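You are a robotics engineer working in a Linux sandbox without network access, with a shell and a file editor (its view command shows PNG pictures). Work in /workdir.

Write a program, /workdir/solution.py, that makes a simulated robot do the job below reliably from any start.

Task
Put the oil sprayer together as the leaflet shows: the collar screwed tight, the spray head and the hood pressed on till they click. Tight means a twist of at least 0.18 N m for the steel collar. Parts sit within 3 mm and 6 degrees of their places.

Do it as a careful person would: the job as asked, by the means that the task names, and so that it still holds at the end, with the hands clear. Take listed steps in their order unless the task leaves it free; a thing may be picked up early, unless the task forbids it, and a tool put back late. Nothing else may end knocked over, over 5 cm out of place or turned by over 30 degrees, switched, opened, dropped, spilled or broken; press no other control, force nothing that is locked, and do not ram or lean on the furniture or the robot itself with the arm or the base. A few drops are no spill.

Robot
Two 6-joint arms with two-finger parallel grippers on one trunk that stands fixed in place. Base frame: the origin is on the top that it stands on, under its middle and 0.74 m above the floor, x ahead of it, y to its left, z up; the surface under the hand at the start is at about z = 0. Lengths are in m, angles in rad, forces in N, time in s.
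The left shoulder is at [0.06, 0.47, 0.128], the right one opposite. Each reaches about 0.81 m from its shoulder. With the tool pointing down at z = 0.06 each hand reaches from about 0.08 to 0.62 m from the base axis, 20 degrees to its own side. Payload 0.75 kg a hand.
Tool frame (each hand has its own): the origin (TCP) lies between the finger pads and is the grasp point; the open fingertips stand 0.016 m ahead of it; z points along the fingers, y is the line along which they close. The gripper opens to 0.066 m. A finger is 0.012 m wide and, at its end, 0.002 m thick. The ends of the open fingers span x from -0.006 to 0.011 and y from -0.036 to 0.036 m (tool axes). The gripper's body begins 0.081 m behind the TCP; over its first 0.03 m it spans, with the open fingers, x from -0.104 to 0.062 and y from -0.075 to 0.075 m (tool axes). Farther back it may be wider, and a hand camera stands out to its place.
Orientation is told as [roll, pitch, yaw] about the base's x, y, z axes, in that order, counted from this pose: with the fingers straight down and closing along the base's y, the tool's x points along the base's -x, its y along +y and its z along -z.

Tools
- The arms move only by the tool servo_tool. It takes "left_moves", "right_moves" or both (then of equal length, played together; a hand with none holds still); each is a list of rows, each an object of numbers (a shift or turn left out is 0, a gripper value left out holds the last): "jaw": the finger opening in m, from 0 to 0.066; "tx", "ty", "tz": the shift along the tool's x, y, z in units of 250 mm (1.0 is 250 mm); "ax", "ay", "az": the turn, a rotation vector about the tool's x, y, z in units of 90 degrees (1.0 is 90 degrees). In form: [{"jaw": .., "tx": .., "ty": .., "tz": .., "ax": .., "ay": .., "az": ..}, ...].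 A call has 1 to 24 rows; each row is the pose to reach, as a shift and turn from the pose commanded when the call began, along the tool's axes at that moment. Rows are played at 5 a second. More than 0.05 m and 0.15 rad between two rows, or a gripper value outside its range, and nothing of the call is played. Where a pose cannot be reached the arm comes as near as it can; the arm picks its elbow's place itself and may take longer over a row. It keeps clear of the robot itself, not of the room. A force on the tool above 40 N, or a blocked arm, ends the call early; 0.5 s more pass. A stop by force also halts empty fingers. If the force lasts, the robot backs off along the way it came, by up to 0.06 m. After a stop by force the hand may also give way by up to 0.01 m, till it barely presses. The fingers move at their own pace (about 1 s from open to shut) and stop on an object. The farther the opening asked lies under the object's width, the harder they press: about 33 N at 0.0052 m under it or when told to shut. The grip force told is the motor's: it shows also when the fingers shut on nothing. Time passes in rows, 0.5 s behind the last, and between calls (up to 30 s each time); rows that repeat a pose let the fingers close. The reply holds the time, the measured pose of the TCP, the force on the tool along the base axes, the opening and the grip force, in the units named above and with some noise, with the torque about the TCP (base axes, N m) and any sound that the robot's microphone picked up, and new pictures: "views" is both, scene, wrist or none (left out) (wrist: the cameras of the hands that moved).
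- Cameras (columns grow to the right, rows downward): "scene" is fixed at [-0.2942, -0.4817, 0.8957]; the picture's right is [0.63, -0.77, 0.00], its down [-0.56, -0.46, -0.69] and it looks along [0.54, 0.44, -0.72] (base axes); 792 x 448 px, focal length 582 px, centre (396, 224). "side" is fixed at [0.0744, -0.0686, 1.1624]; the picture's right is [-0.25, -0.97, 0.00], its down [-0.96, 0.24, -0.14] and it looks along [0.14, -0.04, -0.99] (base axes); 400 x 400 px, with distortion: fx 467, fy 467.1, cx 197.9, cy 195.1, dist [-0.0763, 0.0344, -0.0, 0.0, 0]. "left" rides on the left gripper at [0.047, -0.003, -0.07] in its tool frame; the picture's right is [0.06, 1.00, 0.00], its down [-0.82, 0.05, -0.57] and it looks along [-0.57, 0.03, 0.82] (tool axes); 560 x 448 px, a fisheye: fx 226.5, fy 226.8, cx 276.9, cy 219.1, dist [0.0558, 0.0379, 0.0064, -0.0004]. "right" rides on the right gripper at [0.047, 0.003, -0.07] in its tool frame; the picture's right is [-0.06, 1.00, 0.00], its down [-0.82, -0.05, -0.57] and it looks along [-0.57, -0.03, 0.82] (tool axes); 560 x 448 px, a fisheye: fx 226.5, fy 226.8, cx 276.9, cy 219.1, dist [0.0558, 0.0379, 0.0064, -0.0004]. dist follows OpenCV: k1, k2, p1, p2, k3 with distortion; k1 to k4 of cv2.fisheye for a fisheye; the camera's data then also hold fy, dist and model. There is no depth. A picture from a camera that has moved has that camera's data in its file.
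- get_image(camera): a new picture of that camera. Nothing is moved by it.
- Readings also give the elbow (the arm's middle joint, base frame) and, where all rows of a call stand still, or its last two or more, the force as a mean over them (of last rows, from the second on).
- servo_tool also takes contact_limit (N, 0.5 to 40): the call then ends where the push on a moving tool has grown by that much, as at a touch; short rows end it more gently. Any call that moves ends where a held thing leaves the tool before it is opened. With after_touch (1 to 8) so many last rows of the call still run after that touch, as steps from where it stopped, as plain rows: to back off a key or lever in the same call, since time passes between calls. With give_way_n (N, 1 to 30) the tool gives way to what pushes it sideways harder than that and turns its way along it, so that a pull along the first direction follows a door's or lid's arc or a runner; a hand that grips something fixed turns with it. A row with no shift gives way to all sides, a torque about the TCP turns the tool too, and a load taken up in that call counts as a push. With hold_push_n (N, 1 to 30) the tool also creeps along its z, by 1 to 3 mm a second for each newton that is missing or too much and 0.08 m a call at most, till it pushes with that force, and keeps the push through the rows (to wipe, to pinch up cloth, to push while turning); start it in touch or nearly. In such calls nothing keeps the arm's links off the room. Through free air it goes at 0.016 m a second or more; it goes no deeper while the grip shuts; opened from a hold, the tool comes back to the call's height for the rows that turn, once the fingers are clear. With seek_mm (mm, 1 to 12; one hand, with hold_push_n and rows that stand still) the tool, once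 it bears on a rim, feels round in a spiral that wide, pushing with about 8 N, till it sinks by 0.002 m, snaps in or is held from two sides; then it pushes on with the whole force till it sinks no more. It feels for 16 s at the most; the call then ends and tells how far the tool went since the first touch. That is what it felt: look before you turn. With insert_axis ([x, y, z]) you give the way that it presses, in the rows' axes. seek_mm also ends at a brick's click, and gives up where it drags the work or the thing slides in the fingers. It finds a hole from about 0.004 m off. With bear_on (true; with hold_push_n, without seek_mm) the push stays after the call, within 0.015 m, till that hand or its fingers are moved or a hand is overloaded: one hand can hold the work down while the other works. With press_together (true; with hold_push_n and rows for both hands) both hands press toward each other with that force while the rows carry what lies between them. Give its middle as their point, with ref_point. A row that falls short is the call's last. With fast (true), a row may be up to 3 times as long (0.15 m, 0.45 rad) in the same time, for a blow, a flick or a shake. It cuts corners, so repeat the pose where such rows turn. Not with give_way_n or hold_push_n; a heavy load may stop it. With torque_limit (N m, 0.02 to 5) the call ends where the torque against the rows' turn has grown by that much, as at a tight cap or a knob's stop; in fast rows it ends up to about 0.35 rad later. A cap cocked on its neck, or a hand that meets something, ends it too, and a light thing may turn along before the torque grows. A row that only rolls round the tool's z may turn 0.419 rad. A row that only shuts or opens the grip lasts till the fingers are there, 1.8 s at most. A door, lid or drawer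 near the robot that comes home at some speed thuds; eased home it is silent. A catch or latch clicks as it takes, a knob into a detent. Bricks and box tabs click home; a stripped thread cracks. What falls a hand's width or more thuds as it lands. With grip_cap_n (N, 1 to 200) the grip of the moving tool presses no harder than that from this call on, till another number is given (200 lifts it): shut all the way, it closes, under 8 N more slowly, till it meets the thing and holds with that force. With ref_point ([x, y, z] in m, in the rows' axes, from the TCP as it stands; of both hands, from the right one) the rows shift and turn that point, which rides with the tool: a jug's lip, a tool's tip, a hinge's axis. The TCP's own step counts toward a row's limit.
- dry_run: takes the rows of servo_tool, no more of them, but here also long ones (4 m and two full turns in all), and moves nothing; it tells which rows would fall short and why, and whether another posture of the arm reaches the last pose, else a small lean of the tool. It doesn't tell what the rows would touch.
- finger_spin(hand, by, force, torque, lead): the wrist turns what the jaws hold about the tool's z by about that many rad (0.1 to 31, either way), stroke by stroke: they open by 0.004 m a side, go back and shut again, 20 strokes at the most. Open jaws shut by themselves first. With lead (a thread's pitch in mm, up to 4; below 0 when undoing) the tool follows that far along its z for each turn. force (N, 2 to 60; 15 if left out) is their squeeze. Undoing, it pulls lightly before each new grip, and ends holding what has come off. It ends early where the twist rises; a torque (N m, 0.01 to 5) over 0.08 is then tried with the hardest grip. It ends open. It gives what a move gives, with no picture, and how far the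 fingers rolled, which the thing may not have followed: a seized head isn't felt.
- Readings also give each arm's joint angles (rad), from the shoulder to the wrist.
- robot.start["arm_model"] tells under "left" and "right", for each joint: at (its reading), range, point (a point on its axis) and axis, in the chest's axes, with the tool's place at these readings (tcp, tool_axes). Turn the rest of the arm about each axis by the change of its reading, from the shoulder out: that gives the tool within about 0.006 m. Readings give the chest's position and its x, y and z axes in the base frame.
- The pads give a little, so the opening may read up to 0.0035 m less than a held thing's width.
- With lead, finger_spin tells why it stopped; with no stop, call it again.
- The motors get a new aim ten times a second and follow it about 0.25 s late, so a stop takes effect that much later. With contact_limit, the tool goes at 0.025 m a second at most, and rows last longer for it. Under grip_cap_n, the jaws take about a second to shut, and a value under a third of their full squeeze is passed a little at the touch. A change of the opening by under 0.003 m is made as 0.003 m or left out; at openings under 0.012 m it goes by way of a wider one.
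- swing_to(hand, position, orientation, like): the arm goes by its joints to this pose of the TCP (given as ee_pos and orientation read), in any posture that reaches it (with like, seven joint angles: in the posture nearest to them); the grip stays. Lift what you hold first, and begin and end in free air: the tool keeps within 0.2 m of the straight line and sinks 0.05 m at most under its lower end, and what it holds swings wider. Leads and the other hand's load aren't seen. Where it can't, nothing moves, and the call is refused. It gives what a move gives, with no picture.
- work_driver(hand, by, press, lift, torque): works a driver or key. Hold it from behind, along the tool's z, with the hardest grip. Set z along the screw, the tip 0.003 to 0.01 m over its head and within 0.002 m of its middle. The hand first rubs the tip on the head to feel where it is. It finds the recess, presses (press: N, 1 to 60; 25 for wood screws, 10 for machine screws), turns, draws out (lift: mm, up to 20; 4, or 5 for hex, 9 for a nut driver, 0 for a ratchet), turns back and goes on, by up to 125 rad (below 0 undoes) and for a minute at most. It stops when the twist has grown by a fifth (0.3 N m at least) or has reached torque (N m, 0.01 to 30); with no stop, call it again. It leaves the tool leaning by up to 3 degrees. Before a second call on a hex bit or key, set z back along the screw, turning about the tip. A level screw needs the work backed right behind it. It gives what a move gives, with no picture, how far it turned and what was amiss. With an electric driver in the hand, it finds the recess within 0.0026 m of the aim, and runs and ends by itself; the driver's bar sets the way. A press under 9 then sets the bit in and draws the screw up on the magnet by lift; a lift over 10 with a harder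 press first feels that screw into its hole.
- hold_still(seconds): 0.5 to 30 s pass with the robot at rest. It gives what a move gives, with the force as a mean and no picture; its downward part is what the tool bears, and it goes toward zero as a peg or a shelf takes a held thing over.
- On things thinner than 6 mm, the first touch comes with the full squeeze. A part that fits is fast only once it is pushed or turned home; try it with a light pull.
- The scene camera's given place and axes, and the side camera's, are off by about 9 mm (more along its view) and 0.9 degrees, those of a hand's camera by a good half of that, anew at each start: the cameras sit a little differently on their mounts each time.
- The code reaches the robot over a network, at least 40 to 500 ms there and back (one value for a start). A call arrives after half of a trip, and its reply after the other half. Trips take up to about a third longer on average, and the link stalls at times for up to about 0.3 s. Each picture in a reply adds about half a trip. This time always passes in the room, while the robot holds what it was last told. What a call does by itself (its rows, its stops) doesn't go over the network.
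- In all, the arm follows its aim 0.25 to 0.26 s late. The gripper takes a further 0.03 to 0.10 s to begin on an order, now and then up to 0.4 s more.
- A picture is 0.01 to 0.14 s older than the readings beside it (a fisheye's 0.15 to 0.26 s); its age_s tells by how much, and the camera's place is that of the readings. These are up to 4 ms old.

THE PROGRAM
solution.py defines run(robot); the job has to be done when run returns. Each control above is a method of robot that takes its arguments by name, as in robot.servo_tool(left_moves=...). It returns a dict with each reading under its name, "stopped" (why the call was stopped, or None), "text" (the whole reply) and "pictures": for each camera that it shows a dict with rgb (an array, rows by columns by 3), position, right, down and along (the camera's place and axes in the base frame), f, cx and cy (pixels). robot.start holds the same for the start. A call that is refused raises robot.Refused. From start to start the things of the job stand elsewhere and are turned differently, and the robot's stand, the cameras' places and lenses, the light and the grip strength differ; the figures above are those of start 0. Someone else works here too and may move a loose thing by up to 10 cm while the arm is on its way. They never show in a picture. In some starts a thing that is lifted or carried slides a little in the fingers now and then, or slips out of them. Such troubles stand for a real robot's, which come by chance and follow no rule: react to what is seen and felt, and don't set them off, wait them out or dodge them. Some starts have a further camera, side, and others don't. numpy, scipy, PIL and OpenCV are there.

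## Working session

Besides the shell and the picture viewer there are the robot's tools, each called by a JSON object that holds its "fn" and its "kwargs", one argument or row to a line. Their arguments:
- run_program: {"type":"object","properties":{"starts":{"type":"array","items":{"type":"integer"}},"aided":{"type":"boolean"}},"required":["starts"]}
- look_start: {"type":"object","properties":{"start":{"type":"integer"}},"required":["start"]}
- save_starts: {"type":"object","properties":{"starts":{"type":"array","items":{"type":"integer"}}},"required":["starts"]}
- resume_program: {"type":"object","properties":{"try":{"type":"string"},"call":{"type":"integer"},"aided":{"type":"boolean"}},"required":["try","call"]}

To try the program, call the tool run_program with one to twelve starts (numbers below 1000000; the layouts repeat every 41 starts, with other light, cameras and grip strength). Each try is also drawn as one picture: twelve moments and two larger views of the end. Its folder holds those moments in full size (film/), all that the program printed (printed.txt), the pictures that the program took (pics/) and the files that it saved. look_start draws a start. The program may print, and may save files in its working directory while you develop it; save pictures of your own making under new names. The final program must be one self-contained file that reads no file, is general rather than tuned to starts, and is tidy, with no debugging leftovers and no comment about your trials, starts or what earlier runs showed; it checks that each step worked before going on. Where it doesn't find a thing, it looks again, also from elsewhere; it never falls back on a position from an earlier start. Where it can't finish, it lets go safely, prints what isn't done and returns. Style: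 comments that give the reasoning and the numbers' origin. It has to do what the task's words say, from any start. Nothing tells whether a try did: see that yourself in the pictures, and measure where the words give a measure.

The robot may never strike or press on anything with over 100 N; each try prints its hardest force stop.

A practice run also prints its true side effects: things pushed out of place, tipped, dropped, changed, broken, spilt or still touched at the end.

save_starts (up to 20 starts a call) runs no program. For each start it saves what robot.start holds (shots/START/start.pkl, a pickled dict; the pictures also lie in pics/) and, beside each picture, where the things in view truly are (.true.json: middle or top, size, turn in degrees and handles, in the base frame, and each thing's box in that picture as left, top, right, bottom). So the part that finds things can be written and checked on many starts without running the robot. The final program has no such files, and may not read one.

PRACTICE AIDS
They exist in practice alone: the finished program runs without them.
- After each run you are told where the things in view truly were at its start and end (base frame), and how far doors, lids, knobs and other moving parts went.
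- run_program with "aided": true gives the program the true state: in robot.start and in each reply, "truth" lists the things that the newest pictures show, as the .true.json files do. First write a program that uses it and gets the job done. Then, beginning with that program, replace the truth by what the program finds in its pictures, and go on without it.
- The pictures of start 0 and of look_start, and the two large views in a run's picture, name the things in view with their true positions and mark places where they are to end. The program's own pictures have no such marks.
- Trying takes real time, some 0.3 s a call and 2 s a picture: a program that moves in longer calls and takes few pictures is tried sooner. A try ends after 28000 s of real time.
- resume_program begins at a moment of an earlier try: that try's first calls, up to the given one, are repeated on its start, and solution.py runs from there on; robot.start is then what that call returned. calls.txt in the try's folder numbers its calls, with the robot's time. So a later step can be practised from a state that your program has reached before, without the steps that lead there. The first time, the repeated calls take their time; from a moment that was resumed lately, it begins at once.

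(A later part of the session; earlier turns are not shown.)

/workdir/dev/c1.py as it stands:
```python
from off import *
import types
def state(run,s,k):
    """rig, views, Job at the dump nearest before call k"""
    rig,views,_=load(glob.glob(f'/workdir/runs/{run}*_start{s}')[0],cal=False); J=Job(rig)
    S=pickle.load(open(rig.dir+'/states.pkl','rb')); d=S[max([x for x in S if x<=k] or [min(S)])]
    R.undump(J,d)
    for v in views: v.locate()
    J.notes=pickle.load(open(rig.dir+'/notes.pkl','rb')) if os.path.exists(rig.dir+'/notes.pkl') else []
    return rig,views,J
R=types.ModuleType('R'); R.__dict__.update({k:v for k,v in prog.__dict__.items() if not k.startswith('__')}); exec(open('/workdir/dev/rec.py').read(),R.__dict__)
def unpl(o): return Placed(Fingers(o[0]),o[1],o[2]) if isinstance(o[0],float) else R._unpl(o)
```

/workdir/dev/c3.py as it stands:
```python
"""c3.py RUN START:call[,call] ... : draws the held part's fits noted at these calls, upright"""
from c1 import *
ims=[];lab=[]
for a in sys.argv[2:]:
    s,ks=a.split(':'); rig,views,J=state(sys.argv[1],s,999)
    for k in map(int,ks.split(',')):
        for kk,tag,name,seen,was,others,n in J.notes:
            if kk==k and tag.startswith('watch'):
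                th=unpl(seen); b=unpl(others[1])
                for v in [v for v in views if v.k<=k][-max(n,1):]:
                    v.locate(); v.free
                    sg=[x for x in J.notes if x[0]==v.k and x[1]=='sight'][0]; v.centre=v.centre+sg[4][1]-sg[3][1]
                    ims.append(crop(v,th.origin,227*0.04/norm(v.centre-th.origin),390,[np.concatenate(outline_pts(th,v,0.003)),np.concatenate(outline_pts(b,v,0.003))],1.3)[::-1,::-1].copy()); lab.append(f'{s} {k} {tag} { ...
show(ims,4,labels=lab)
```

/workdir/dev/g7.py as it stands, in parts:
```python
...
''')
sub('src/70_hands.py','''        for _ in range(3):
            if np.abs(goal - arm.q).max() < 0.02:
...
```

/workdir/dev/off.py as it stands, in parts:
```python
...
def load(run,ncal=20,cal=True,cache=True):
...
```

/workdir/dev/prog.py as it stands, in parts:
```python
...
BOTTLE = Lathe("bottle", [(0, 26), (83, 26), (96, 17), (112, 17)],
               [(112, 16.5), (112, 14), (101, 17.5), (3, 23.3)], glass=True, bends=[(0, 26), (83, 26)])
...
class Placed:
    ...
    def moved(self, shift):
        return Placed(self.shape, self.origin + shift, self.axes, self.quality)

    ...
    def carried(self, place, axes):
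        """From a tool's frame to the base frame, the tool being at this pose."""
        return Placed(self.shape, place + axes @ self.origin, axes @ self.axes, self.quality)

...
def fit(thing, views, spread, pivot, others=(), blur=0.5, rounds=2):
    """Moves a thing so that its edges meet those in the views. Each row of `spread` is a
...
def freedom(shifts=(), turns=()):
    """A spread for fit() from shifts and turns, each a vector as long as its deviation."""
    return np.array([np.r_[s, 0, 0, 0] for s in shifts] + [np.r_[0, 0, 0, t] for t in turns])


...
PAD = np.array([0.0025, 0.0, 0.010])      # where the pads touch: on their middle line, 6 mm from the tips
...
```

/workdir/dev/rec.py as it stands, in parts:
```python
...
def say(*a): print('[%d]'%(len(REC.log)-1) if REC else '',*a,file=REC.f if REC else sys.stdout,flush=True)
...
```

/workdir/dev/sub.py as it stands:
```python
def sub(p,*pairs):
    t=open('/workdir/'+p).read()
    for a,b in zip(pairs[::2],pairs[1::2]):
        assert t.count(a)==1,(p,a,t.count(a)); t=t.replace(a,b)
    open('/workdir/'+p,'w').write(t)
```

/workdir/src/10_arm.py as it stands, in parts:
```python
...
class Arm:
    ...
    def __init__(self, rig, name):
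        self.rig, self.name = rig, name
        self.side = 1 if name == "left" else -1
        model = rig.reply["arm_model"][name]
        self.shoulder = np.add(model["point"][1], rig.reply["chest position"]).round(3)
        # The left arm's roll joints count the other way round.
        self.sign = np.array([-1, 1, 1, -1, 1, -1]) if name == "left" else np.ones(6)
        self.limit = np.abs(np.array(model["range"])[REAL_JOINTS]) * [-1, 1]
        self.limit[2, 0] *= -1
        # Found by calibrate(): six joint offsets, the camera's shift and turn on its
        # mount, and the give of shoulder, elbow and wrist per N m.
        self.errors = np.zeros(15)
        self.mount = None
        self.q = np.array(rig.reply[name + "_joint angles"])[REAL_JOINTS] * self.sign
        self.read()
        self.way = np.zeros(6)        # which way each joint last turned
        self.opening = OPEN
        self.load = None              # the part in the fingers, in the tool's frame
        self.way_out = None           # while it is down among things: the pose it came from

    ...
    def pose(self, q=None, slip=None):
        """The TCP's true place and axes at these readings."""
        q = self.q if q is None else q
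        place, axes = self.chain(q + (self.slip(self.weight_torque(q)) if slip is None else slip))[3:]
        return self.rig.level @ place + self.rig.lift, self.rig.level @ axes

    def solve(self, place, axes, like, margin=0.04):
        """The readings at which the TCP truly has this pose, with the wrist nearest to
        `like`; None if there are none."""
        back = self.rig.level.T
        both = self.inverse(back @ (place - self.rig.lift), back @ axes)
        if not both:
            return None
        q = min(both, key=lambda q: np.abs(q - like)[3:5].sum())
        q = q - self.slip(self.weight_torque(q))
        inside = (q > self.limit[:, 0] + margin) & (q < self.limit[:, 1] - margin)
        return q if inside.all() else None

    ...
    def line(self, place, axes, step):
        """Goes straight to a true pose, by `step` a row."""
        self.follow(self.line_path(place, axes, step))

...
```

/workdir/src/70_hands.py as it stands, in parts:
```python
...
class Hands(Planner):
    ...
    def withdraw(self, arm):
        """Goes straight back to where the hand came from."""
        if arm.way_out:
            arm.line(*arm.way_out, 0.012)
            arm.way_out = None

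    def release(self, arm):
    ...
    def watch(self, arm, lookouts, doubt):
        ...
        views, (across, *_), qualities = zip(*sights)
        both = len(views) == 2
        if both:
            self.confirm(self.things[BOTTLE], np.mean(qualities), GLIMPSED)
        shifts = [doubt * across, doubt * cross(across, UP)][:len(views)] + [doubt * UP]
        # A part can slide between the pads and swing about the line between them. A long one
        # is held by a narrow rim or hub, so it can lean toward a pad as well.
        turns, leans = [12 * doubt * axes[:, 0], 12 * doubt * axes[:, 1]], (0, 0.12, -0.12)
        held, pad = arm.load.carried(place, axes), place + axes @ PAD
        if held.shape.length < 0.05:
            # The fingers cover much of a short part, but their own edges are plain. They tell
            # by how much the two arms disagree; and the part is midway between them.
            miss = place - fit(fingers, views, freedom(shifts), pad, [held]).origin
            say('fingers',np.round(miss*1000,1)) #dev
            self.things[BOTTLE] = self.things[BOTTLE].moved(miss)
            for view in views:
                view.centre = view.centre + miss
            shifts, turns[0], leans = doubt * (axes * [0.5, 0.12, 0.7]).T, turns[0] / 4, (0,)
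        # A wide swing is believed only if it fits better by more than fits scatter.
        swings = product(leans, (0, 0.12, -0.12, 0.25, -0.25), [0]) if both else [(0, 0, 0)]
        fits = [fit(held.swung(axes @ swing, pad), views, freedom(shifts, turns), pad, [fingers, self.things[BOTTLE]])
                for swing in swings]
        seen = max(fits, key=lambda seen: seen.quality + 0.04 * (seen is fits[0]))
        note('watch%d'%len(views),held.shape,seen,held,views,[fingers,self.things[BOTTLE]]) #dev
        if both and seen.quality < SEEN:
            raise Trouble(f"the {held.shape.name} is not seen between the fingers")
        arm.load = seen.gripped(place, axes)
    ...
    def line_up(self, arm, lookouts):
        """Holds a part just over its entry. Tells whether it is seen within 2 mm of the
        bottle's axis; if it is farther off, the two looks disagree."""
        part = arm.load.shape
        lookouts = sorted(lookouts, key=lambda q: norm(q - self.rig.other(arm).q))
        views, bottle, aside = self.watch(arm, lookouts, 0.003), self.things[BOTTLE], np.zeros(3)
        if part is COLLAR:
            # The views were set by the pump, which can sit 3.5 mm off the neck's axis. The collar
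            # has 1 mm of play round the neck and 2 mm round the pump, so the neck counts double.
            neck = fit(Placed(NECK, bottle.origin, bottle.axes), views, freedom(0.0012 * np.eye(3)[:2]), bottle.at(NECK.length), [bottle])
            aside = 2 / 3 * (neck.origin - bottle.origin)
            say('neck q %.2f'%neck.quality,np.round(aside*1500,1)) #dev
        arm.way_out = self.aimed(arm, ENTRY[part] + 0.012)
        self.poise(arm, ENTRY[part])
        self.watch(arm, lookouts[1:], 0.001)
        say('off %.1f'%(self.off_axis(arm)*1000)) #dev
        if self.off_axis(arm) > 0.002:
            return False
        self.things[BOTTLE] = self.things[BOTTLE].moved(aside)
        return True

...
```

View /workdir/runs/032_start147/film.png

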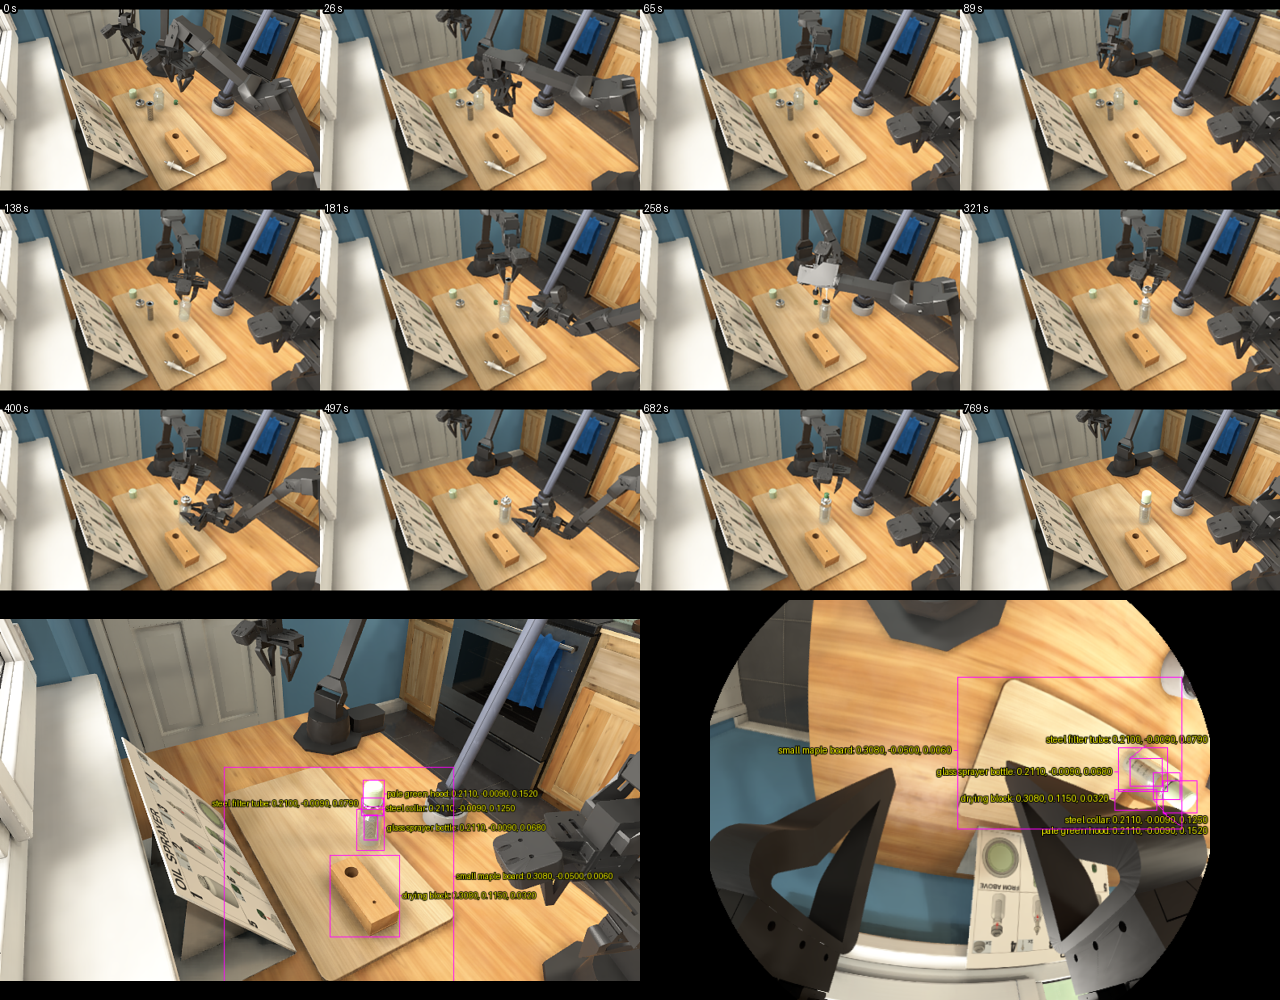

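```bash
cd /workdir/dev; grep -E "spray head|fingers|press" ../runs/032_start146/out.txt | cut -c1-150; python3 c3.py 032 146:249,251,252,253 144:$(grep "watch2 hood" ../runs/032_start144/out.txt | sed -E 's/\[([0-9]+)\].*/\1/'),$(grep "watch1 hood" ../runs/032_start144/out.txt | sed -E 's/\[([0-9]+)\].*/\1/') 144:$(grep "watch2 collar" ../runs/032_start144/out.txt | sed -E 's/\[([0-9]+)\].*/\1/')
```

```text
[48] search spray head merit 0.583 ('upside down', array([ 0.1253, -0.1817,  0.0102]), 0.44, dict_values([]))
[150] fingers [-0.9 -0.5  1. ]
[153] fingers [-0. -0. -0.]
[213] move spray head cost 5.9 right 0.0085 [0.766  0.     0.6428] to [ 0.1904 -0.13    0.0281]
[219] down spray head q 0.37 [-1.5 -1.1 -1.5] tilt 0.0
[221] down spray head q 0.33 [0.8 0.3 1.1] tilt 0.0
[230] set spray head q 0.37 [ 2.1  2.5 -2.7] tilt 4.1
[230] mount spray head cost 5.7 right 0.0125 [ 0.5    0.    -0.866]
[234] down spray head q 0.39 [-1.5 -0.7  1.4] tilt 2.4
[236] down spray head q 0.32 [ 0.6 -0.1  0.5] tilt 1.1
[249] fingers [-3.3  0.5 -0.1]
[249] watch2 spray head q 0.12 [-0.6  0.3 -4.6] tilt 1.3
[253] fingers [-0.1 -0.1  0.6]
[253] watch1 spray head q 0.03 [-0.1  0.  -0. ] tilt 0.0
[257] press 12 True [  1.3  -0.7 132.1] [ 2.4  4.4 -3.4]
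[280] fingers [ 3.3 -2.5  2.5]
[284] fingers [-0.1  0.2 -1. ]
[293] press 12 True [  0.3   0.6 119.8] [ 4.1 10.4  2.9]
```

View /workdir/v.png

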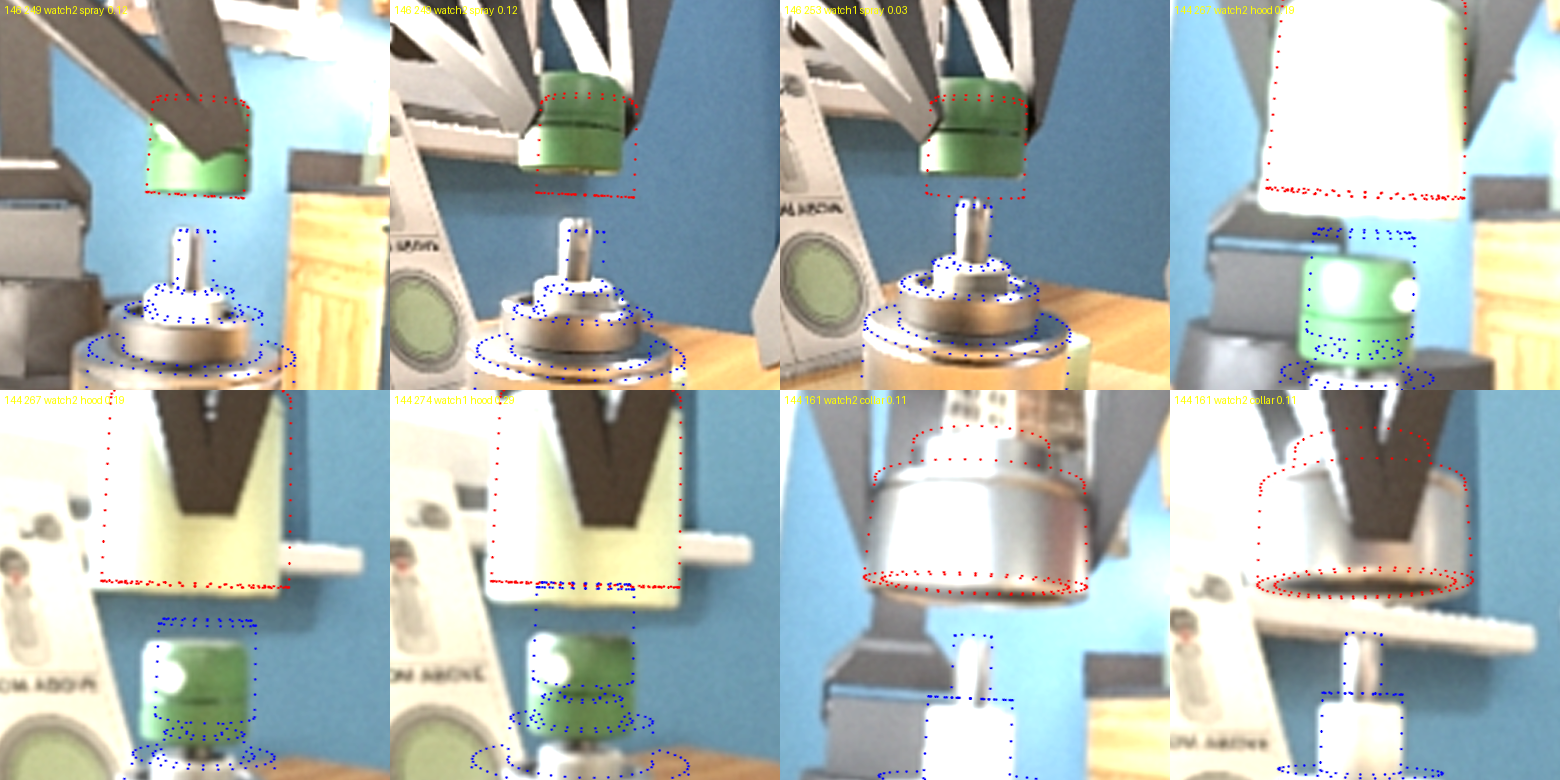

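```bash
cd /workdir/dev; sed -n '/mount hood/,$p' ../runs/032_start144/out.txt | cut -c1-150; grep -h "press" ../runs/02[6-8]*/out.txt ../runs/03*/out.txt | grep True | sed -E 's/.*True \[([^]]*)\].*/\1/' | awk '{print $3}' | sort -n | tr '\n' ' '
```

```text
[243] mount hood cost 0.9 right 0.02 [ 0.  0. -1.]
[249] down hood q 0.41 [-1.  -0.3  0.5] tilt 0.0
[251] down hood q 0.39 [ 0.   0.2 -0.6] tilt 0.0
[257] settle failed [  0.1824   0.1671  -0.9984  10.9544 -12.0567  -0.7294]
[258] gripped right p [ 431.  -256.8   43.2] gap 36.3
[260] lookouts 4.2 5.6 cost 6.4 7.6
[263] sight bottle q 0.15 [-1.4  0.8  2.9] tilt 0.0
[267] sight bottle q 0.17 [-0.2 -0.3  0.4] tilt 0.0
[267] fingers [-1.6 -1.3  4.2]
[267] watch2 hood q 0.19 [-0.4 -0.6 -0.5] tilt 0.7
[268] lower 0.160 [ -0.5  -0.5 157.3] [-1.3 -1.4 -2.3]
[273] settle failed [ 0.9456 -0.8532  0.4227 -2.8581 -5.8372 -0.0964]
[273] poised [  0.5  -0.4 158.4]
[274] sight bottle q 0.10 [1.2 1.3 2.1] tilt 0.0
[274] fingers [-0.1 -0.1  3.9]
[274] watch1 hood q 0.29 [-0.1 -0.   0.2] tilt 0.6
[274] off 0.6
[276] poised [  0.   -0.6 159.6]
[277] lower 0.147 [ -1.3   0.6 149.1] [-2.3 -4.4 -2.8]
[278] lower 0.133 [ -0.6   0.5 132.2] [-0.5 -1.4 -3.8]
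[278] poised [ -0.6   0.5 132.2]
[279] lower 0.124 [ -0.8  -0.4 124.7] [-1.8 -2.4 -1.4]
[280]    #280 servo_tool stopped=None  {'heard': 'snap'}
[280] press 12 True [  1.4  -0.1 116.1] [ 1.2  1.8 -4.2]
[283] sight bottle q 0.07 [ 2.8  3.1 -1.4] tilt 0.0
[284] sight bottle q 0.24 [3.  3.3 1. ] tilt 0.0
[287] real time 1151 MB 336
115.6 116.1 116.9 118.5 118.6 119.1 119.2 119.3 119.3 119.3 119.4 119.4 119.6 119.6 119.6 119.6 119.7 119.7 119.8 119.8 119.8 120.1 120.1 120.1 120.2 120.3 120.3 120.6 120.6 120.7 120.8 120.8 121.2 121.2 121.4 121.7 122.9 132.1 132.3 132.9 133.8 134.5 134.8 134.9 134.9 135. 135. 135. 135.1 135.1 135.2 135.2 135.3 135.3 135.3 135.3 135.4 135.4 135.6 135.7 135.7 135.7 135.8 135.8 135.9 136. 136.1 136.2 136.2 136.2 136.7 136.7 137. 137.4 
```

```bash
cd /workdir/dev; rm -rf src_032; cp -r ../src src_032; python3 - <<'E'
from sub import sub
sub('src/10_arm.py',
'''        self.mount = None
''','''        self.mount = None
        self.bias = np.zeros(3)       # what the other hand's camera adds to that, over the bottle
''',
'''        return self.rig.level @ place + self.rig.lift, self.rig.level @ axes
''','''        return self.rig.level @ place + self.rig.lift + self.bias, self.rig.level @ axes
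''',
'''back @ (place - self.rig.lift), back @ axes)''','''back @ (place - self.rig.lift - self.bias), back @ axes)''')
sub('src/70_hands.py',
'''            arm.line(*arm.way_out, 0.012)
            arm.way_out = None
''','''            arm.line(*arm.way_out, 0.012)
        arm.way_out, arm.bias = None, np.zeros(3)
''',
'''        held, pad = arm.load.carried(place, axes), place + axes @ PAD
        if held.shape.length < 0.05:
            # The fingers cover much of a short part, but their own edges are plain. They tell
            # by how much the two arms disagree; and the part is midway between them.
            miss = place - fit(fingers, views, freedom(shifts), pad, [held]).origin
            say('fingers',np.round(miss*1000,1)) #dev
            self.things[BOTTLE] = self.things[BOTTLE].moved(miss)
            for view in views:
                view.centre = view.centre + miss
            shifts, turns[0], leans = doubt * (axes * [0.5, 0.12, 0.7]).T, turns[0] / 4, (0,)
''','''        if arm.load.shape.length < 0.05:
            # The fingers cover much of a short part, but their own edges are plain. They tell
            # where the hand truly is; and the part is midway between them.
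            fingers = fit(fingers, views, freedom(shifts), place, [arm.load.carried(place, axes)])
            say('fingers',np.round((fingers.origin-place)*1000,1)) #dev
            arm.bias, place = arm.bias + fingers.origin - place, fingers.origin
            shifts, turns[0], leans = doubt * (axes * [0.5, 0.12, 0.7]).T, turns[0] / 4, (0,)
        held, pad = arm.load.carried(place, axes), place + axes @ PAD
''',
'''        self.things[BOTTLE] = self.things[BOTTLE].moved(aside)
''','''        arm.bias = arm.bias - aside
''')
E
cd ..; python3 build.py dev/rec.py dev/main.py; cat dev/main.py; grep -n "things\[BOTTLE\] =" src/*
```

```text
run=recorded(run)
src/60_plan.py:272:            self.things[BOTTLE] = Placed(Stack(seats), foot, np.eye(3))
src/80_job.py:76:            self.things[BOTTLE] = Placed(stacks[0], seen.origin, seen.axes)
src/80_job.py:106:        self.things[BOTTLE] = resting(Stack(self.seats), STANDING, np.r_[foot[:2], self.floor(foot)])
```

{"fn": "run_program", "kwargs": {
  "starts": [148,149,150,151,152,153,154]
}}

```text
start 148: the program ran to its end; ended at 1032 s after 435 calls; force stops 0; side effects: none; picture: runs/033_start148/film.png
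truly, at the start (base frame, m): glass sprayer bottle middle [0.215, -0.097, 0.068], turned 100.0 degrees; steel filter tube middle [0.335, 0.203, 0.059], turned -30.0 degrees; white spray pump middle [0.326, 0.156, 0.023], turned -33.0 degrees; steel collar middle [0.35, 0.072, 0.027], turned -146.0 degrees; green spray head middle [0.131, -0.089, 0.022], turned 63.0 degrees; pale green hood middle [0.326, -0.201, 0.032], turned -147.0 degrees; drying block middle [0.258, 0.165, 0.032], turned -90.0 degrees; small maple board middle [0.258, 0.0, 0.006], turned -90.0 degrees; oil sprayer leaflet middle [0.524, -0.036, 0.133], turned -92.0 degrees
truly, at the end (base frame, m): glass sprayer bottle middle [0.251, -0.001, 0.068], turned 114.0 degrees; steel filter tube middle [0.251, 0.0, 0.079], turned -79.0 degrees; white spray pump middle [0.25, -0.001, 0.098], turned 153.0 degrees; steel collar middle [0.251, -0.001, 0.125], turned -114.0 degrees; green spray head middle [0.25, -0.001, 0.157], turned -155.0 degrees; pale green hood middle [0.251, -0.001, 0.152], turned -103.0 degrees; drying block middle [0.257, 0.165, 0.032], turned -91.0 degrees
Trouble: the collar is not seen at its place.
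Trouble: the bottle is not seen at its place.
The oil sprayer is put together.

start 149: the program ran to its end; ended at 756 s after 274 calls; force stops 0; side effects: none; picture: runs/033_start149/film.png
truly, at the start (base frame, m): glass sprayer bottle middle [0.316, -0.149, 0.068], turned -148.0 degrees; steel filter tube middle [0.443, 0.021, 0.059], turned 158.0 degrees; white spray pump middle [0.35, -0.072, 0.023], turned -57.0 degrees; steel collar middle [0.449, -0.152, 0.027], turned -172.0 degrees; green spray head middle [0.293, 0.027, 0.022], turned -164.0 degrees; pale green hood middle [0.414, -0.057, 0.032], turned -162.0 degrees; drying block middle [0.35, 0.095, 0.032], turned -90.0 degrees; small maple board middle [0.351, -0.07, 0.006], turned -90.0 degrees; oil sprayer leaflet middle [0.62, -0.019, 0.133], turned -92.0 degrees
truly, at the end (base frame, m): glass sprayer bottle middle [0.248, -0.052, 0.068], turned -148.0 degrees; steel filter tube middle [0.248, -0.052, 0.079], turned 121.0 degrees; white spray pump middle [0.248, -0.052, 0.098], turned 152.0 degrees; steel collar middle [0.248, -0.052, 0.125], turned 103.0 degrees; green spray head middle [0.248, -0.052, 0.157], turned -118.0 degrees; pale green hood middle [0.248, -0.052, 0.152], turned 137.0 degrees; drying block middle [0.35, 0.095, 0.032], turned -90.0 degrees; herb rub tin middle [0.088, 0.715, 0.012], turned -79.0 degrees; small maple board middle [0.351, -0.07, 0.006], turned -90.0 degrees
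The oil sprayer is put together.

start 150: the program ran to its end; ended at 681 s after 292 calls; force stops 0; side effects: none; picture: runs/033_start150/film.png
truly, at the start (base frame, m): glass sprayer bottle middle [0.318, 0.0, 0.068], turned -90.0 degrees; steel filter tube middle [0.462, -0.064, 0.059], turned 58.0 degrees; white spray pump middle [0.338, -0.102, 0.023], turned -12.0 degrees; steel collar middle [0.397, -0.031, 0.027], turned 110.0 degrees; green spray head middle [0.204, -0.125, 0.01], turned -89.0 degrees; pale green hood middle [0.465, -0.194, 0.032], turned 151.0 degrees; drying block middle [0.358, 0.165, 0.032], turned -90.0 degrees; small maple board middle [0.358, 0.0, 0.006], turned -90.0 degrees; oil sprayer leaflet middle [0.618, 0.046, 0.133], turned -89.0 degrees
truly, at the end (base frame, m): glass sprayer bottle middle [0.258, -0.001, 0.068], turned -93.0 degrees; steel filter tube middle [0.259, -0.001, 0.079], turned 77.0 degrees; white spray pump middle [0.258, 0.0, 0.098], turned 156.0 degrees; steel collar middle [0.258, -0.001, 0.125], turned 34.0 degrees; green spray head middle [0.258, 0.0, 0.157], turned -55.0 degrees; pale green hood middle [0.258, -0.001, 0.152], turned -179.0 degrees; drying block middle [0.358, 0.165, 0.032], turned -90.0 degrees
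The oil sprayer is put together.

start 151: the program ran to its end; ended at 813 s after 329 calls; force stops 0; side effects: none; picture: runs/033_start151/film.png
truly, at the start (base frame, m): glass sprayer bottle middle [0.218, 0.0, 0.068], turned -90.0 degrees; steel filter tube middle [0.333, 0.144, 0.059], turned -105.0 degrees; white spray pump middle [0.381, 0.039, 0.024], turned 11.0 degrees; steel collar middle [0.346, -0.057, 0.027], turned -152.0 degrees; green spray head middle [0.074, -0.141, 0.01], turned 141.0 degrees; pale green hood middle [0.237, -0.126, 0.032], turned 119.0 degrees; oil sprayer leaflet middle [0.513, 0.0, 0.133], turned -90.0 degrees; drying block middle [0.258, 0.165, 0.032], turned -90.0 degrees; small maple board middle [0.258, 0.0, 0.006], turned -90.0 degrees
truly, at the end (base frame, m): glass sprayer bottle middle [0.22, 0.001, 0.068], turned -87.0 degrees; steel filter tube middle [0.221, 0.001, 0.079], turned -145.0 degrees; white spray pump middle [0.22, 0.001, 0.098], turned 164.0 degrees; steel collar middle [0.22, 0.001, 0.125], turned -142.0 degrees; green spray head middle [0.22, 0.001, 0.157], turned -45.0 degrees; pale green hood middle [0.22, 0.001, 0.152], turned 134.0 degrees; drying block middle [0.258, 0.165, 0.032], turned -90.0 degrees
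The oil sprayer is put together.

start 152: the program ran to its end; ended at 846 s after 339 calls; force stops 0; side effects: none; picture: runs/033_start152/film.png
truly, at the start (base frame, m): glass sprayer bottle middle [0.215, -0.161, 0.068], turned 122.0 degrees; steel filter tube middle [0.363, 0.003, 0.059], turned -90.0 degrees; white spray pump middle [0.298, -0.055, 0.023], turned -12.0 degrees; steel collar middle [0.357, -0.14, 0.027], turned -17.0 degrees; green spray head middle [0.159, -0.299, 0.022], turned -79.0 degrees; pale green hood middle [0.295, -0.197, 0.032], turned 94.0 degrees; oil sprayer leaflet middle [0.528, -0.073, 0.133], turned -90.0 degrees; small maple board middle [0.256, -0.069, 0.006], turned -90.0 degrees
truly, at the end (base frame, m): glass sprayer bottle middle [0.222, -0.031, 0.068], turned 137.0 degrees; steel filter tube middle [0.223, -0.032, 0.079], turned -73.0 degrees; white spray pump middle [0.222, -0.031, 0.098], turned -112.0 degrees; steel collar middle [0.222, -0.031, 0.125], turned 6.0 degrees; green spray head middle [0.222, -0.032, 0.157], turned -49.0 degrees; pale green hood middle [0.222, -0.031, 0.152], turned 108.0 degrees; drying block middle [0.255, 0.096, 0.032], turned -90.0 degrees; small maple board middle [0.256, -0.069, 0.006], turned -90.0 degrees; herb rub tin middle [-0.012, 0.665, 0.012], turned -79.0 degrees
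Trouble: the collar is not seen at its place.
The oil sprayer is put together.

start 153: the program ran to its end; ended at 1226 s after 525 calls; force stops 0; side effects: none; picture: runs/033_start153/film.png
truly, at the start (base frame, m): glass sprayer bottle middle [0.313, -0.228, 0.068], turned 73.0 degrees; steel filter tube middle [0.403, -0.038, 0.059], turned 39.0 degrees; white spray pump middle [0.339, 0.046, 0.023], turned 88.0 degrees; steel collar middle [0.445, 0.094, 0.027], turned -173.0 degrees; green spray head middle [0.227, 0.095, 0.022], turned 102.0 degrees; pale green hood middle [0.361, -0.151, 0.032], turned -109.0 degrees; small maple board middle [0.343, -0.03, 0.006], turned -87.0 degrees; herb rub tin middle [0.088, 0.765, 0.012], turned -79.0 degrees; brown gift box right lid wing middle [0.252, 0.938, 0.002], turned to 0.0 degrees (shut 90.0, open 0.0); brown gift box right back ear middle [0.173, 0.928, 0.002], turned to 0.0 degrees (shut 90.0, open 0.0); brown gift box right inner wall middle [0.095, 0.858, 0.002], turned to -0.0 degrees (shut 90.0, open 0.0); brown gift box right wall top middle [0.095, 0.888, 0.002], turned to -0.0 degrees (shut 90.0, open 0.0)
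truly, at the end (base frame, m): glass sprayer bottle middle [0.246, -0.006, 0.068], turned 56.0 degrees; steel filter tube middle [0.246, -0.007, 0.079], turned 25.0 degrees; white spray pump middle [0.246, -0.005, 0.098], turned 53.0 degrees; steel collar middle [0.246, -0.006, 0.125], turned 41.0 degrees; green spray head middle [0.246, -0.005, 0.157], turned 53.0 degrees; pale green hood middle [0.246, -0.006, 0.152], turned -133.0 degrees; drying block middle [0.335, 0.135, 0.032], turned -87.0 degrees
truly, parts that move: brown gift box right lid wing turns from 90 (shut) to 0 (open) degrees: 0 at the start, 0 to 0 on the way, 0 at the end; brown gift box right back ear turns from 90 (shut) to 0 (open) degrees: 0 at the start, 0 to 0 on the way, 0 at the end; brown gift box right inner wall turns from 90 (shut) to 0 (open) degrees: -0 at the start, -0 to -0 on the way, -0 at the end; brown gift box right wall top turns from 90 (shut) to 0 (open) degrees: -0 at the start, -0 to -0 on the way, -0 at the end
Trouble: the hood was not found.
Trouble: the right arm was stopped in row 4 (right hand): the held thing left the tool.
Trouble: the spray head is not seen between the fingers.
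Trouble: the spray head is not seen on the bottle.
The oil sprayer is put together.

start 154: the program ran to its end; ended at 778 s after 281 calls; force stops 0; side effects: none; picture: runs/033_start154/film.png
truly, at the start (base frame, m): glass sprayer bottle middle [0.216, -0.083, 0.068], turned -89.0 degrees; steel filter tube middle [0.364, 0.057, 0.059], turned 178.0 degrees; white spray pump middle [0.324, -0.016, 0.023], turned 180.0 degrees; steel collar middle [0.293, -0.105, 0.027], turned -172.0 degrees; green spray head middle [0.199, -0.289, 0.022], turned 112.0 degrees; pale green hood middle [0.288, -0.177, 0.032], turned -164.0 degrees; oil sprayer leaflet middle [0.528, -0.18, 0.133], turned -92.0 degrees; small maple board middle [0.256, -0.082, 0.006], turned -89.0 degrees
truly, at the end (base frame, m): glass sprayer bottle middle [0.201, -0.039, 0.068], turned -121.0 degrees; steel filter tube middle [0.201, -0.039, 0.079], turned 149.0 degrees; white spray pump middle [0.2, -0.04, 0.098], turned -51.0 degrees; steel collar middle [0.201, -0.039, 0.125], turned -63.0 degrees; green spray head middle [0.2, -0.04, 0.157], turned 52.0 degrees; pale green hood middle [0.201, -0.039, 0.152], turned -104.0 degrees; drying block middle [0.253, 0.083, 0.032], turned -89.0 degrees; oil sprayer leaflet middle [0.528, -0.18, 0.133], turned -92.0 degrees; small maple board middle [0.256, -0.082, 0.006], turned -89.0 degrees
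The oil sprayer is put together.
```

```bash
cd /workdir; python3 dev/sum.py 033; for s in 148 152 153; do echo "=== $s"; grep -B7 -A8 TROUBLE runs/033_start$s/out.txt | cut -c1-170; done
```

```text
start148 min sight [0.07, 0.07, 0.08] over ['0.16'] 
   filter: w0.28/0.8 L-0 off1.2 L-0 L-1(16N) L-2 L+2 L-1 L+1 
   pump: w0.19/1.0 L+1 sf off0.6 L+1 L-2 L+2 L-1 L-1 L+1 L-0 
   collar: 
   ![142] TROUBLE the collar is not seen at its place 
   collar: w0.16/3.9 neck0.14[-0.1,-0.5,0.,] L-2 off1.1 L+2 L-1 L+3(19N) L+5 
   ![228] TROUBLE the bottle is not seen at its place 
   collar: w0.17/0.6 neck0.08[0.3,0.3,-0.,] L-4(24N) sf off0.3 L+1 L+2 L+5 w0.20/2.7 neck0.09[0.4,-0.,-0.,] off0.4 L+0 L+1 L-2(18N) L+2 stop@12.94 t0.01 t0.3 t0.38 t0.47 
   spray: w0.22/2.7 L-3 off1.1 L+0 P12T@134.7 
   hood: w0.35/0.6 L-2 off0.4 L+0 L-1 L-1(18N) P12T@119.5
start149 min sight [0.04, 0.08, 0.09] over ['0.12'] 
   filter: w0.24/2.1 L-1 off0.7 L-4(22N) L-0 L-0 L+2 L-2 
   pump: w0.24/0.4 off0.5 L-0 L+1 L-2 L+2 L+1 
   collar: w0.17/3.3 neck0.11[-0.2,-0.3,0.,] L-1 off0.2 L-0 L-1 L-1 L+0 stop@12.66 t0.23 t0.36 t0.42 t0.54 
   spray: w0.26/1.8 L-2 off0.6 L+1 P12T@134.2 
   hood: w0.24/4.1 L-4(17N) off1.1 L-1 L-1 L+4 L+3 P12T@120.1
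start150 min sight [0.04, 0.08, 0.13] over ['0.17'] 
   filter: w0.21/0.6 L-0 off0.3 sf L+0 L+1 L+0 L-2 L-1 L+1 
   pump: w0.29/1.4 L-0 off0.3 L-1 L+2 L-4 L+1 L-1 L-1 L+1 
   collar: w0.21/2.7 neck0.16[0.,0.,0.] L-2 off1.1 sf L+4(15N) L-2(15N) sf L-2 L+1 sf stop@12.70 t0.21 t0.32 t0.36 t0.42 t0.37 t0.44 t0.5 
   spray: w0.24/0.4 off0.9 L+4 L+2 P12T@135.9 
   hood: w0.38/0.6 off0.1 L+1 L+1 L-2 P12T@121.2
start151 min sight [0.05, 0.07, 0.11] over ['0.17'] 
   filter: w0.21/2.4 L+2 sf off0.8 sf L-1 L-1 L+0 L+3 L+0 L+0 
   pump: w0.28/0.5 L-3 off0.5 L-2 L+2 L-1 L+0 L+0 L-2 L+1 
   collar: w0.20/3.0 neck0.13[0.,-0.,0.] L-4(15N) off0.4 L-0(17N) L+2 sf L+2 L+1(14N) stop@12.68 t0.01 t0.32 t0.49 sf 
   spray: w0.18/3.5 L+1 off0.1 L-1 P12T@135.4 
   hood: w0.23/0.2 L+2 sf off0.4 L+4 L+1 L-1 L+1 P12T@119.8
start152 min sight [0.06, 0.1, 0.1] over ['0.18'] 
   filter: w0.27/0.2 L+0 sf off1.6 L+1 L-0 L+0 L+0 L-1 L+0 
   pump: w0.22/0.9 L-1 off0.4 L+0 L+1 L-0 L-3(16N) L-0 L-1 L+1 
   collar: 
   ![147] TROUBLE the collar is not seen at its place 
   collar: w0.21/2.8 neck0.14[0.,-0.,0.] L-4(18N) off0.2 L+0 L-1 L+0 L+2 stop@13.33 t0.18 t0.21 t0.31 t0.15 t0.17 t0.2 t0.17 t0.31 t0.39 t0.39 t0.4 t0.46 
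   spray: w0.29/1.8 L+0(16N) off0.1 L+1 P12T@135.6 
   hood: w0.33/0.3 L-2 off0.6 sf L-3 L-0 L+2 P12T@120.1
start153 min sight [0.05, 0.07, 0.08] over ['0.10'] 
   ![48] TROUBLE the hood was not found 
   ![98] TROUBLE the right arm was stopped in row 4 (right hand): the held thing left the tool 
   filter: w0.21/0.7 L-1 off1.4 L+0 L+0 L+1 L+1 L+2 L-1 
   pump: w0.22/1.5 L+1 off0.9 L-2 L+1 L+0 L+0 L-0 L-0 L-0 
   collar: w0.21/3.2 neck0.19[0.,0.5,0.,] L-6(20N) off0.3 L+1(17N) L-2 L-0 L+2 stop@12.65 t0.14 t0.27 t0.37 t0.35 t0.4 t0.39 t0.2 t0.08 t0.19 t0.18 t0.14 t0.25 t0.34 t0.35 t0.47 
   spray: w0.23/1.2 L-4 sf off0.6 sf L+2(25N) L+2(14N) P12F@137.2 P19F@134.2 P26F@131.7 w0.20/1.5 L-5 off0.7 L-1 P12F@136.2 P19F@135.5 P26F@131.5 w0.06/0.8 
   ![370] TROUBLE the spray head is not seen between the fingers 
   spray: w0.16/2.1 L-2(18N) off0.9 L+2 L+3 P12T@137. 
   ![445] TROUBLE the spray head is not seen on the bottle 
   hood: w0.22/0.6 L-5 off0.6 L-2 L+0 L+0 P12T@120.8
start154 min sight [0.04, 0.08, 0.11] over ['0.12'] 
   filter: w0.26/0.3 L-4 off0.2 L+1 L+2 L-0 L-2 L-0(16N) L+1 
   pump: w0.21/0.8 L-3 off0.6 L-1 L+0(16N) L-3 L+2 L-4(16N) L+2 
   collar: w0.19/3.8 neck0.13[-0.,-0.,0.] L-0 off0.5 L-1 L-1 L+1 L+2 stop@12.75 t0.08 t0.37 t0.49 
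   spray: w0.21/2.8 L-1 sf off1.0 L+1 P12T@137. 
   hood: w0.26/0.9 L-2 off0.5 L+1 L-2 L+3 L-1 P12T@118.8
=== 148
[130] lower 0.039 [ 0.3 -1.3 39.8] [ 5.1 -6.5  1.3]
[131] lower 0.028 [-0.5  0.3 27.7] [-4.3  4.4 -3.2]
[134] sight bottle q 0.14 [ 0.2 -0.3  3.8] tilt 0.0
[135] sight bottle q 0.11 [ 0.2 -0.3  1.8] tilt 0.0
[136] mouth pump [-0.22]
[136] mount collar cost 1.5 left 0.0135 [-0.1736  0.     -0.9848]
[142] down collar q 0.04 [ 0.  -0.6  0.2] tilt 0.0
[142] TROUBLE the collar is not seen at its place
[186] search hood merit 0.558 ('standing', array([ 0.3274, -0.198 ,  0.0333]), 0.48, dict_values([]))
[186] search spray head merit 0.476 ('standing', array([ 0.1309, -0.0877,  0.0228]), 0.41, dict_values([]))
[186] search bottle merit 0.106 ('standing', array([ 0.2484, -0.0034,  0.0853]), 0.16, dict_values([0.0, 0.02, 0.027]))
[186] search collar merit 0.169 ('standing', array([ 0.3357, -0.0015,  0.0284]), 0.21, dict_values([]))
[186] bottle [(np.float64(7.3), None), (np.float64(10.5), array([ 0.2118, -0.0118])), (np.float64(10.9), array([0.2513, 0.0022])), (np.float64(11.3), array([0.1818, 0.021
[186] mount collar cost 1.9 left 0.0135 [ 0.1736  0.     -0.9848]
[190] down collar q 0.29 [ 0.5 -0.7 -1.3] tilt 0.0
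[192] down collar q 0.30 [ 0.2  0.2 -0.4] tilt 0.0
--
[212] lower 0.109 [  0.2  -1.2 111.9] [  7.6 -15.7   7.9]
[213] lower 0.104 [ -0.7  -0.3 108.9] [-4.7  9.7 -1.7]
[216] sight bottle q 0.07 [-1.2  1.8  0.4] tilt 0.0
[217] sight bottle q 0.08 [-1.4  2.   3.4] tilt 0.0
[217] screw cost 3.0 left [ 0.247  -0.0071  0.0842] [ 0.3619  0.9308 -0.0508]
[225] holds right p [246.8  -8.5  81.8] gap 49.6
[228] down bottle q 0.08 [-1.3 -3.8  1.4] tilt 0.0
[228] TROUBLE the bottle is not seen at its place
[274] search hood merit 0.664 ('standing', array([ 0.3275, -0.1977,  0.0325]), 0.54, dict_values([]))
[274] search spray head merit 0.503 ('standing', array([ 0.1312, -0.0878,  0.0228]), 0.43, dict_values([]))
[274] search bottle merit 0.046 ('standing', array([0.2497, 0.0001, 0.0843]), 0.06, dict_values([0.0, 0.02, 0.027, 0.1165]))
[274] search collar merit 0.011 ('lying', array([0.2655, 0.273 , 0.0339]), 0.06, dict_values([]))
[274] on bottle collar 0.1165 True
[274] bottle [(np.float64(7.6), None), (np.float64(14.2), array([0.1593, 0.0327])), (np.float64(14.2), array([ 0.1706, -0.0096])), (np.float64(14.4), array([0.332, 0.002]
[274] mount collar cost 1.9 right 0.0135 [ 0.  0. -1.]
[278] down collar q 0.21 [-0.2 -0.4  0.5] tilt 0.0
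=== 152
[136] lower 0.040 [ 0.2  0.8 38.8] [ 6.3  6.8 -0.6]
[137] lower 0.028 [-0.7 -0.3 29. ] [-2.7 -1.9 -2.7]
[140] sight bottle q 0.15 [1.2 1.1 3.4] tilt 0.0
[141] sight bottle q 0.11 [1.2 1.  1.7] tilt 0.0
[142] mouth pump []
[142] mount collar cost 1.3 right 0.0135 [ 0.  0. -1.]
[147] down collar q 0.03 [ 8.1  1.7 -0.2] tilt 0.0
[147] TROUBLE the collar is not seen at its place
[190] search hood merit 0.570 ('standing', array([ 0.2944, -0.1961,  0.0324]), 0.52, dict_values([]))
[190] search spray head merit 0.529 ('standing', array([ 0.1578, -0.2988,  0.0219]), 0.41, dict_values([]))
[190] search bottle merit 0.185 ('standing', array([ 0.2206, -0.0303,  0.0854]), 0.25, dict_values([0.0, 0.02, 0.027]))
[190] search collar merit 0.167 ('standing', array([ 0.3216, -0.0623,  0.0275]), 0.22, dict_values([]))
[190] bottle [(np.float64(7.3), None), (np.float64(11.1), array([ 0.1822, -0.0287])), (np.float64(11.4), array([0.1618, 0.0118])), (np.float64(11.0), array([ 0.2206, -0.0
[190] mount collar cost 1.5 right 0.0135 [ 0.  0. -1.]
[193] down collar q 0.26 [ 1.1  0.6 -0.1] tilt 0.0
[195] down collar q 0.25 [-0.5 -0.   0.7] tilt 0.0
=== 153
[48] search hood merit 0.126 ('standing', array([ 0.3584, -0.1555,  0.0317]), 0.23, dict_values([]))
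[48] search spray head merit 0.132 ('standing', array([0.3739, 0.0414, 0.022 ]), 0.19, dict_values([]))
[48] search filter tube merit 0.292 ('standing', array([ 0.4007, -0.0408,  0.0583]), 0.26, dict_values([]))
[48] search bottle merit 0.075 ('standing', array([ 0.3092, -0.233 ,  0.0682]), 0.16, dict_values([0.0]))
[48] search pump merit 0.150 ('lying', array([0.3348, 0.0445, 0.0231]), 0.25, dict_values([]))
[48] search collar merit 0.142 ('standing', array([0.4434, 0.0916, 0.0272]), 0.21, dict_values([]))
[48] TROUBLE the hood was not found
[90] search hood merit 0.151 ('standing', array([ 0.3586, -0.1555,  0.0318]), 0.25, dict_values([]))
[90] search spray head merit 0.134 ('lying', array([ 0.1564, -0.0418,  0.0095]), 0.27, dict_values([]))
[90] search filter tube merit 0.230 ('standing', array([ 0.4005, -0.0407,  0.059 ]), 0.22, dict_values([]))
[90] search bottle merit 0.063 ('standing', array([ 0.3096, -0.2335,  0.0688]), 0.14, dict_values([0.0]))
[90] search pump merit 0.126 ('lying', array([0.3347, 0.0438, 0.023 ]), 0.24, dict_values([]))
[90] search collar merit 0.150 ('standing', array([0.4435, 0.0913, 0.0269]), 0.2, dict_values([]))
[90] search spray head merit 0.134 ('lying', array([ 0.1564, -0.0418,  0.0095]), 0.27, dict_values([]))
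[90] bottle [(np.float64(23.3), array([ 0.2413, -0.0078])), (np.float64(23.9), array([ 0.2806, -0.0076])), (np.float64(23.6), array([ 0.2413, -0.0478])), (np.float64(24.1
[90] move bottle cost 0.6 right 0.1035 [ 0.  0. -1.] to [ 0.2413 -0.0078  0.1255]
[93] down bottle q 0.19 [0.7 0.7 0.9] tilt 0.0
[95] down bottle q 0.18 [-0.1  0.1  0.2] tilt 0.0
[97] gripped right p [ 312.1 -230.6  127.8] gap 33.6
[98]    #98 servo_tool stopped=stopped in row 4 (right hand): the held thing left the tool; the commanded pose is now the measured one  {}
[98] TROUBLE the right arm was stopped in row 4 (right hand): the held thing left the tool
[141] search hood merit 0.109 ('standing', array([ 0.3583, -0.1563,  0.0325]), 0.21, dict_values([]))
[141] search spray head merit 0.154 ('standing', array([0.3731, 0.0408, 0.0222]), 0.22, dict_values([]))
[141] search filter tube merit 0.259 ('standing', array([ 0.4009, -0.0409,  0.0584]), 0.23, dict_values([]))
[141] search bottle merit 0.067 ('standing', array([ 0.3105, -0.2367,  0.0683]), 0.14, dict_values([0.0]))
[141] search pump merit 0.171 ('lying', array([0.3349, 0.0427, 0.0226]), 0.3, dict_values([]))
[141] search collar merit 0.117 ('standing', array([0.4436, 0.0906, 0.0261]), 0.18, dict_values([]))
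[141] search hood merit 0.109 ('standing', array([ 0.3583, -0.1563,  0.0325]), 0.21, dict_values([]))
[141] search spray head merit 0.150 ('standing', array([0.2235, 0.0933, 0.02  ]), 0.26, dict_values([]))
--
[362] press 12 False [  0.6  -2.1 136.2] [ 2.1 -5.  -1. ]
[363] press 19 False [ -0.9   1.5 135.5] [-2.   3.4 -3.8]
[364] press 26 False [  0.5   0.9 131.5] [  4.8 -13.3   1.8]
[366] sight bottle q 0.10 [-0.6 -0.7 -0.1] tilt 0.0
[370] sight bottle q 0.15 [ 1.6 -1.7  4.8] tilt 0.0
[370] fingers [-0.6 -1.6  0.3]
[370] watch2 spray head q 0.06 [-1.7 -1.3 -2.5] tilt 0.8
[370] TROUBLE the spray head is not seen between the fingers
[419] search hood merit 0.131 ('standing', array([ 0.3587, -0.1552,  0.0309]), 0.25, dict_values([]))
[419] search spray head merit 0.174 ('standing', array([0.2236, 0.1159, 0.0214]), 0.29, dict_values([]))
[419] search bottle merit 0.033 ('standing', array([ 0.2414, -0.0073,  0.0838]), 0.09, dict_values([0.0, 0.02, 0.027, 0.0985]))
[419] search hood merit 0.131 ('standing', array([ 0.3587, -0.1552,  0.0309]), 0.25, dict_values([]))
[419] search spray head merit 0.174 ('standing', array([0.2236, 0.1159, 0.0214]), 0.29, dict_values([]))
[419] bottle [(np.float64(2.7), None), (np.float64(6.3), array([0.2418, 0.0018])), (np.float64(6.5), array([0.2813, 0.0022])), (np.float64(6.2), array([ 0.2413, -0.0378])
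[419] mount spray head cost 1.7 left 0.0125 [-0.1736  0.     -0.9848]
[422] down spray head q 0.25 [ 0.2 -1.   0. ] tilt 0.0
--
[438] poised [  0.1   0.1 148.9]
[439] lower 0.143 [ -0.1   0.7 145.3] [ 0.   4.4 -4.3]
[440] lower 0.143 [  0.   -0.8 145.8] [  4.3 -10.8   5.6]
[441]    #441 servo_tool stopped=None  {'heard': 'snap'}
[441] press 12 True [  0.1  -0.7 137. ] [ 2.2 -6.4  3.5]
[444] sight bottle q 0.10 [-0.9 -0.6  1. ] tilt 0.0
[445] sight bottle q 0.07 [1.4 0.9 2.3] tilt 0.0
[445] TROUBLE the spray head is not seen on the bottle
[491] search hood merit 0.122 ('standing', array([ 0.3586, -0.156 ,  0.0321]), 0.23, dict_values([]))
[491] search spray head merit 0.183 ('lying', array([ 0.1563, -0.0628,  0.0095]), 0.32, dict_values([]))
[491] search bottle merit 0.030 ('standing', array([ 0.2423, -0.0087,  0.0891]), 0.08, dict_values([0.0, 0.02, 0.027, 0.0985, 0.1355]))
[491] search hood merit 0.122 ('standing', array([ 0.3586, -0.156 ,  0.0321]), 0.23, dict_values([]))
[491] on bottle spray head 0.1355 False
[491] bottle [(np.float64(0.9), None), (np.float64(4.6), array([0.2418, 0.0018])), (np.float64(4.7), array([0.2813, 0.0022])), (np.float64(4.5), array([ 0.2413, -0.0378])
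[491] mount hood cost 0.9 right 0.02 [ 0.  0. -1.]
[494] down hood q 0.28 [0.3 0.8 0.6] tilt 0.0
```

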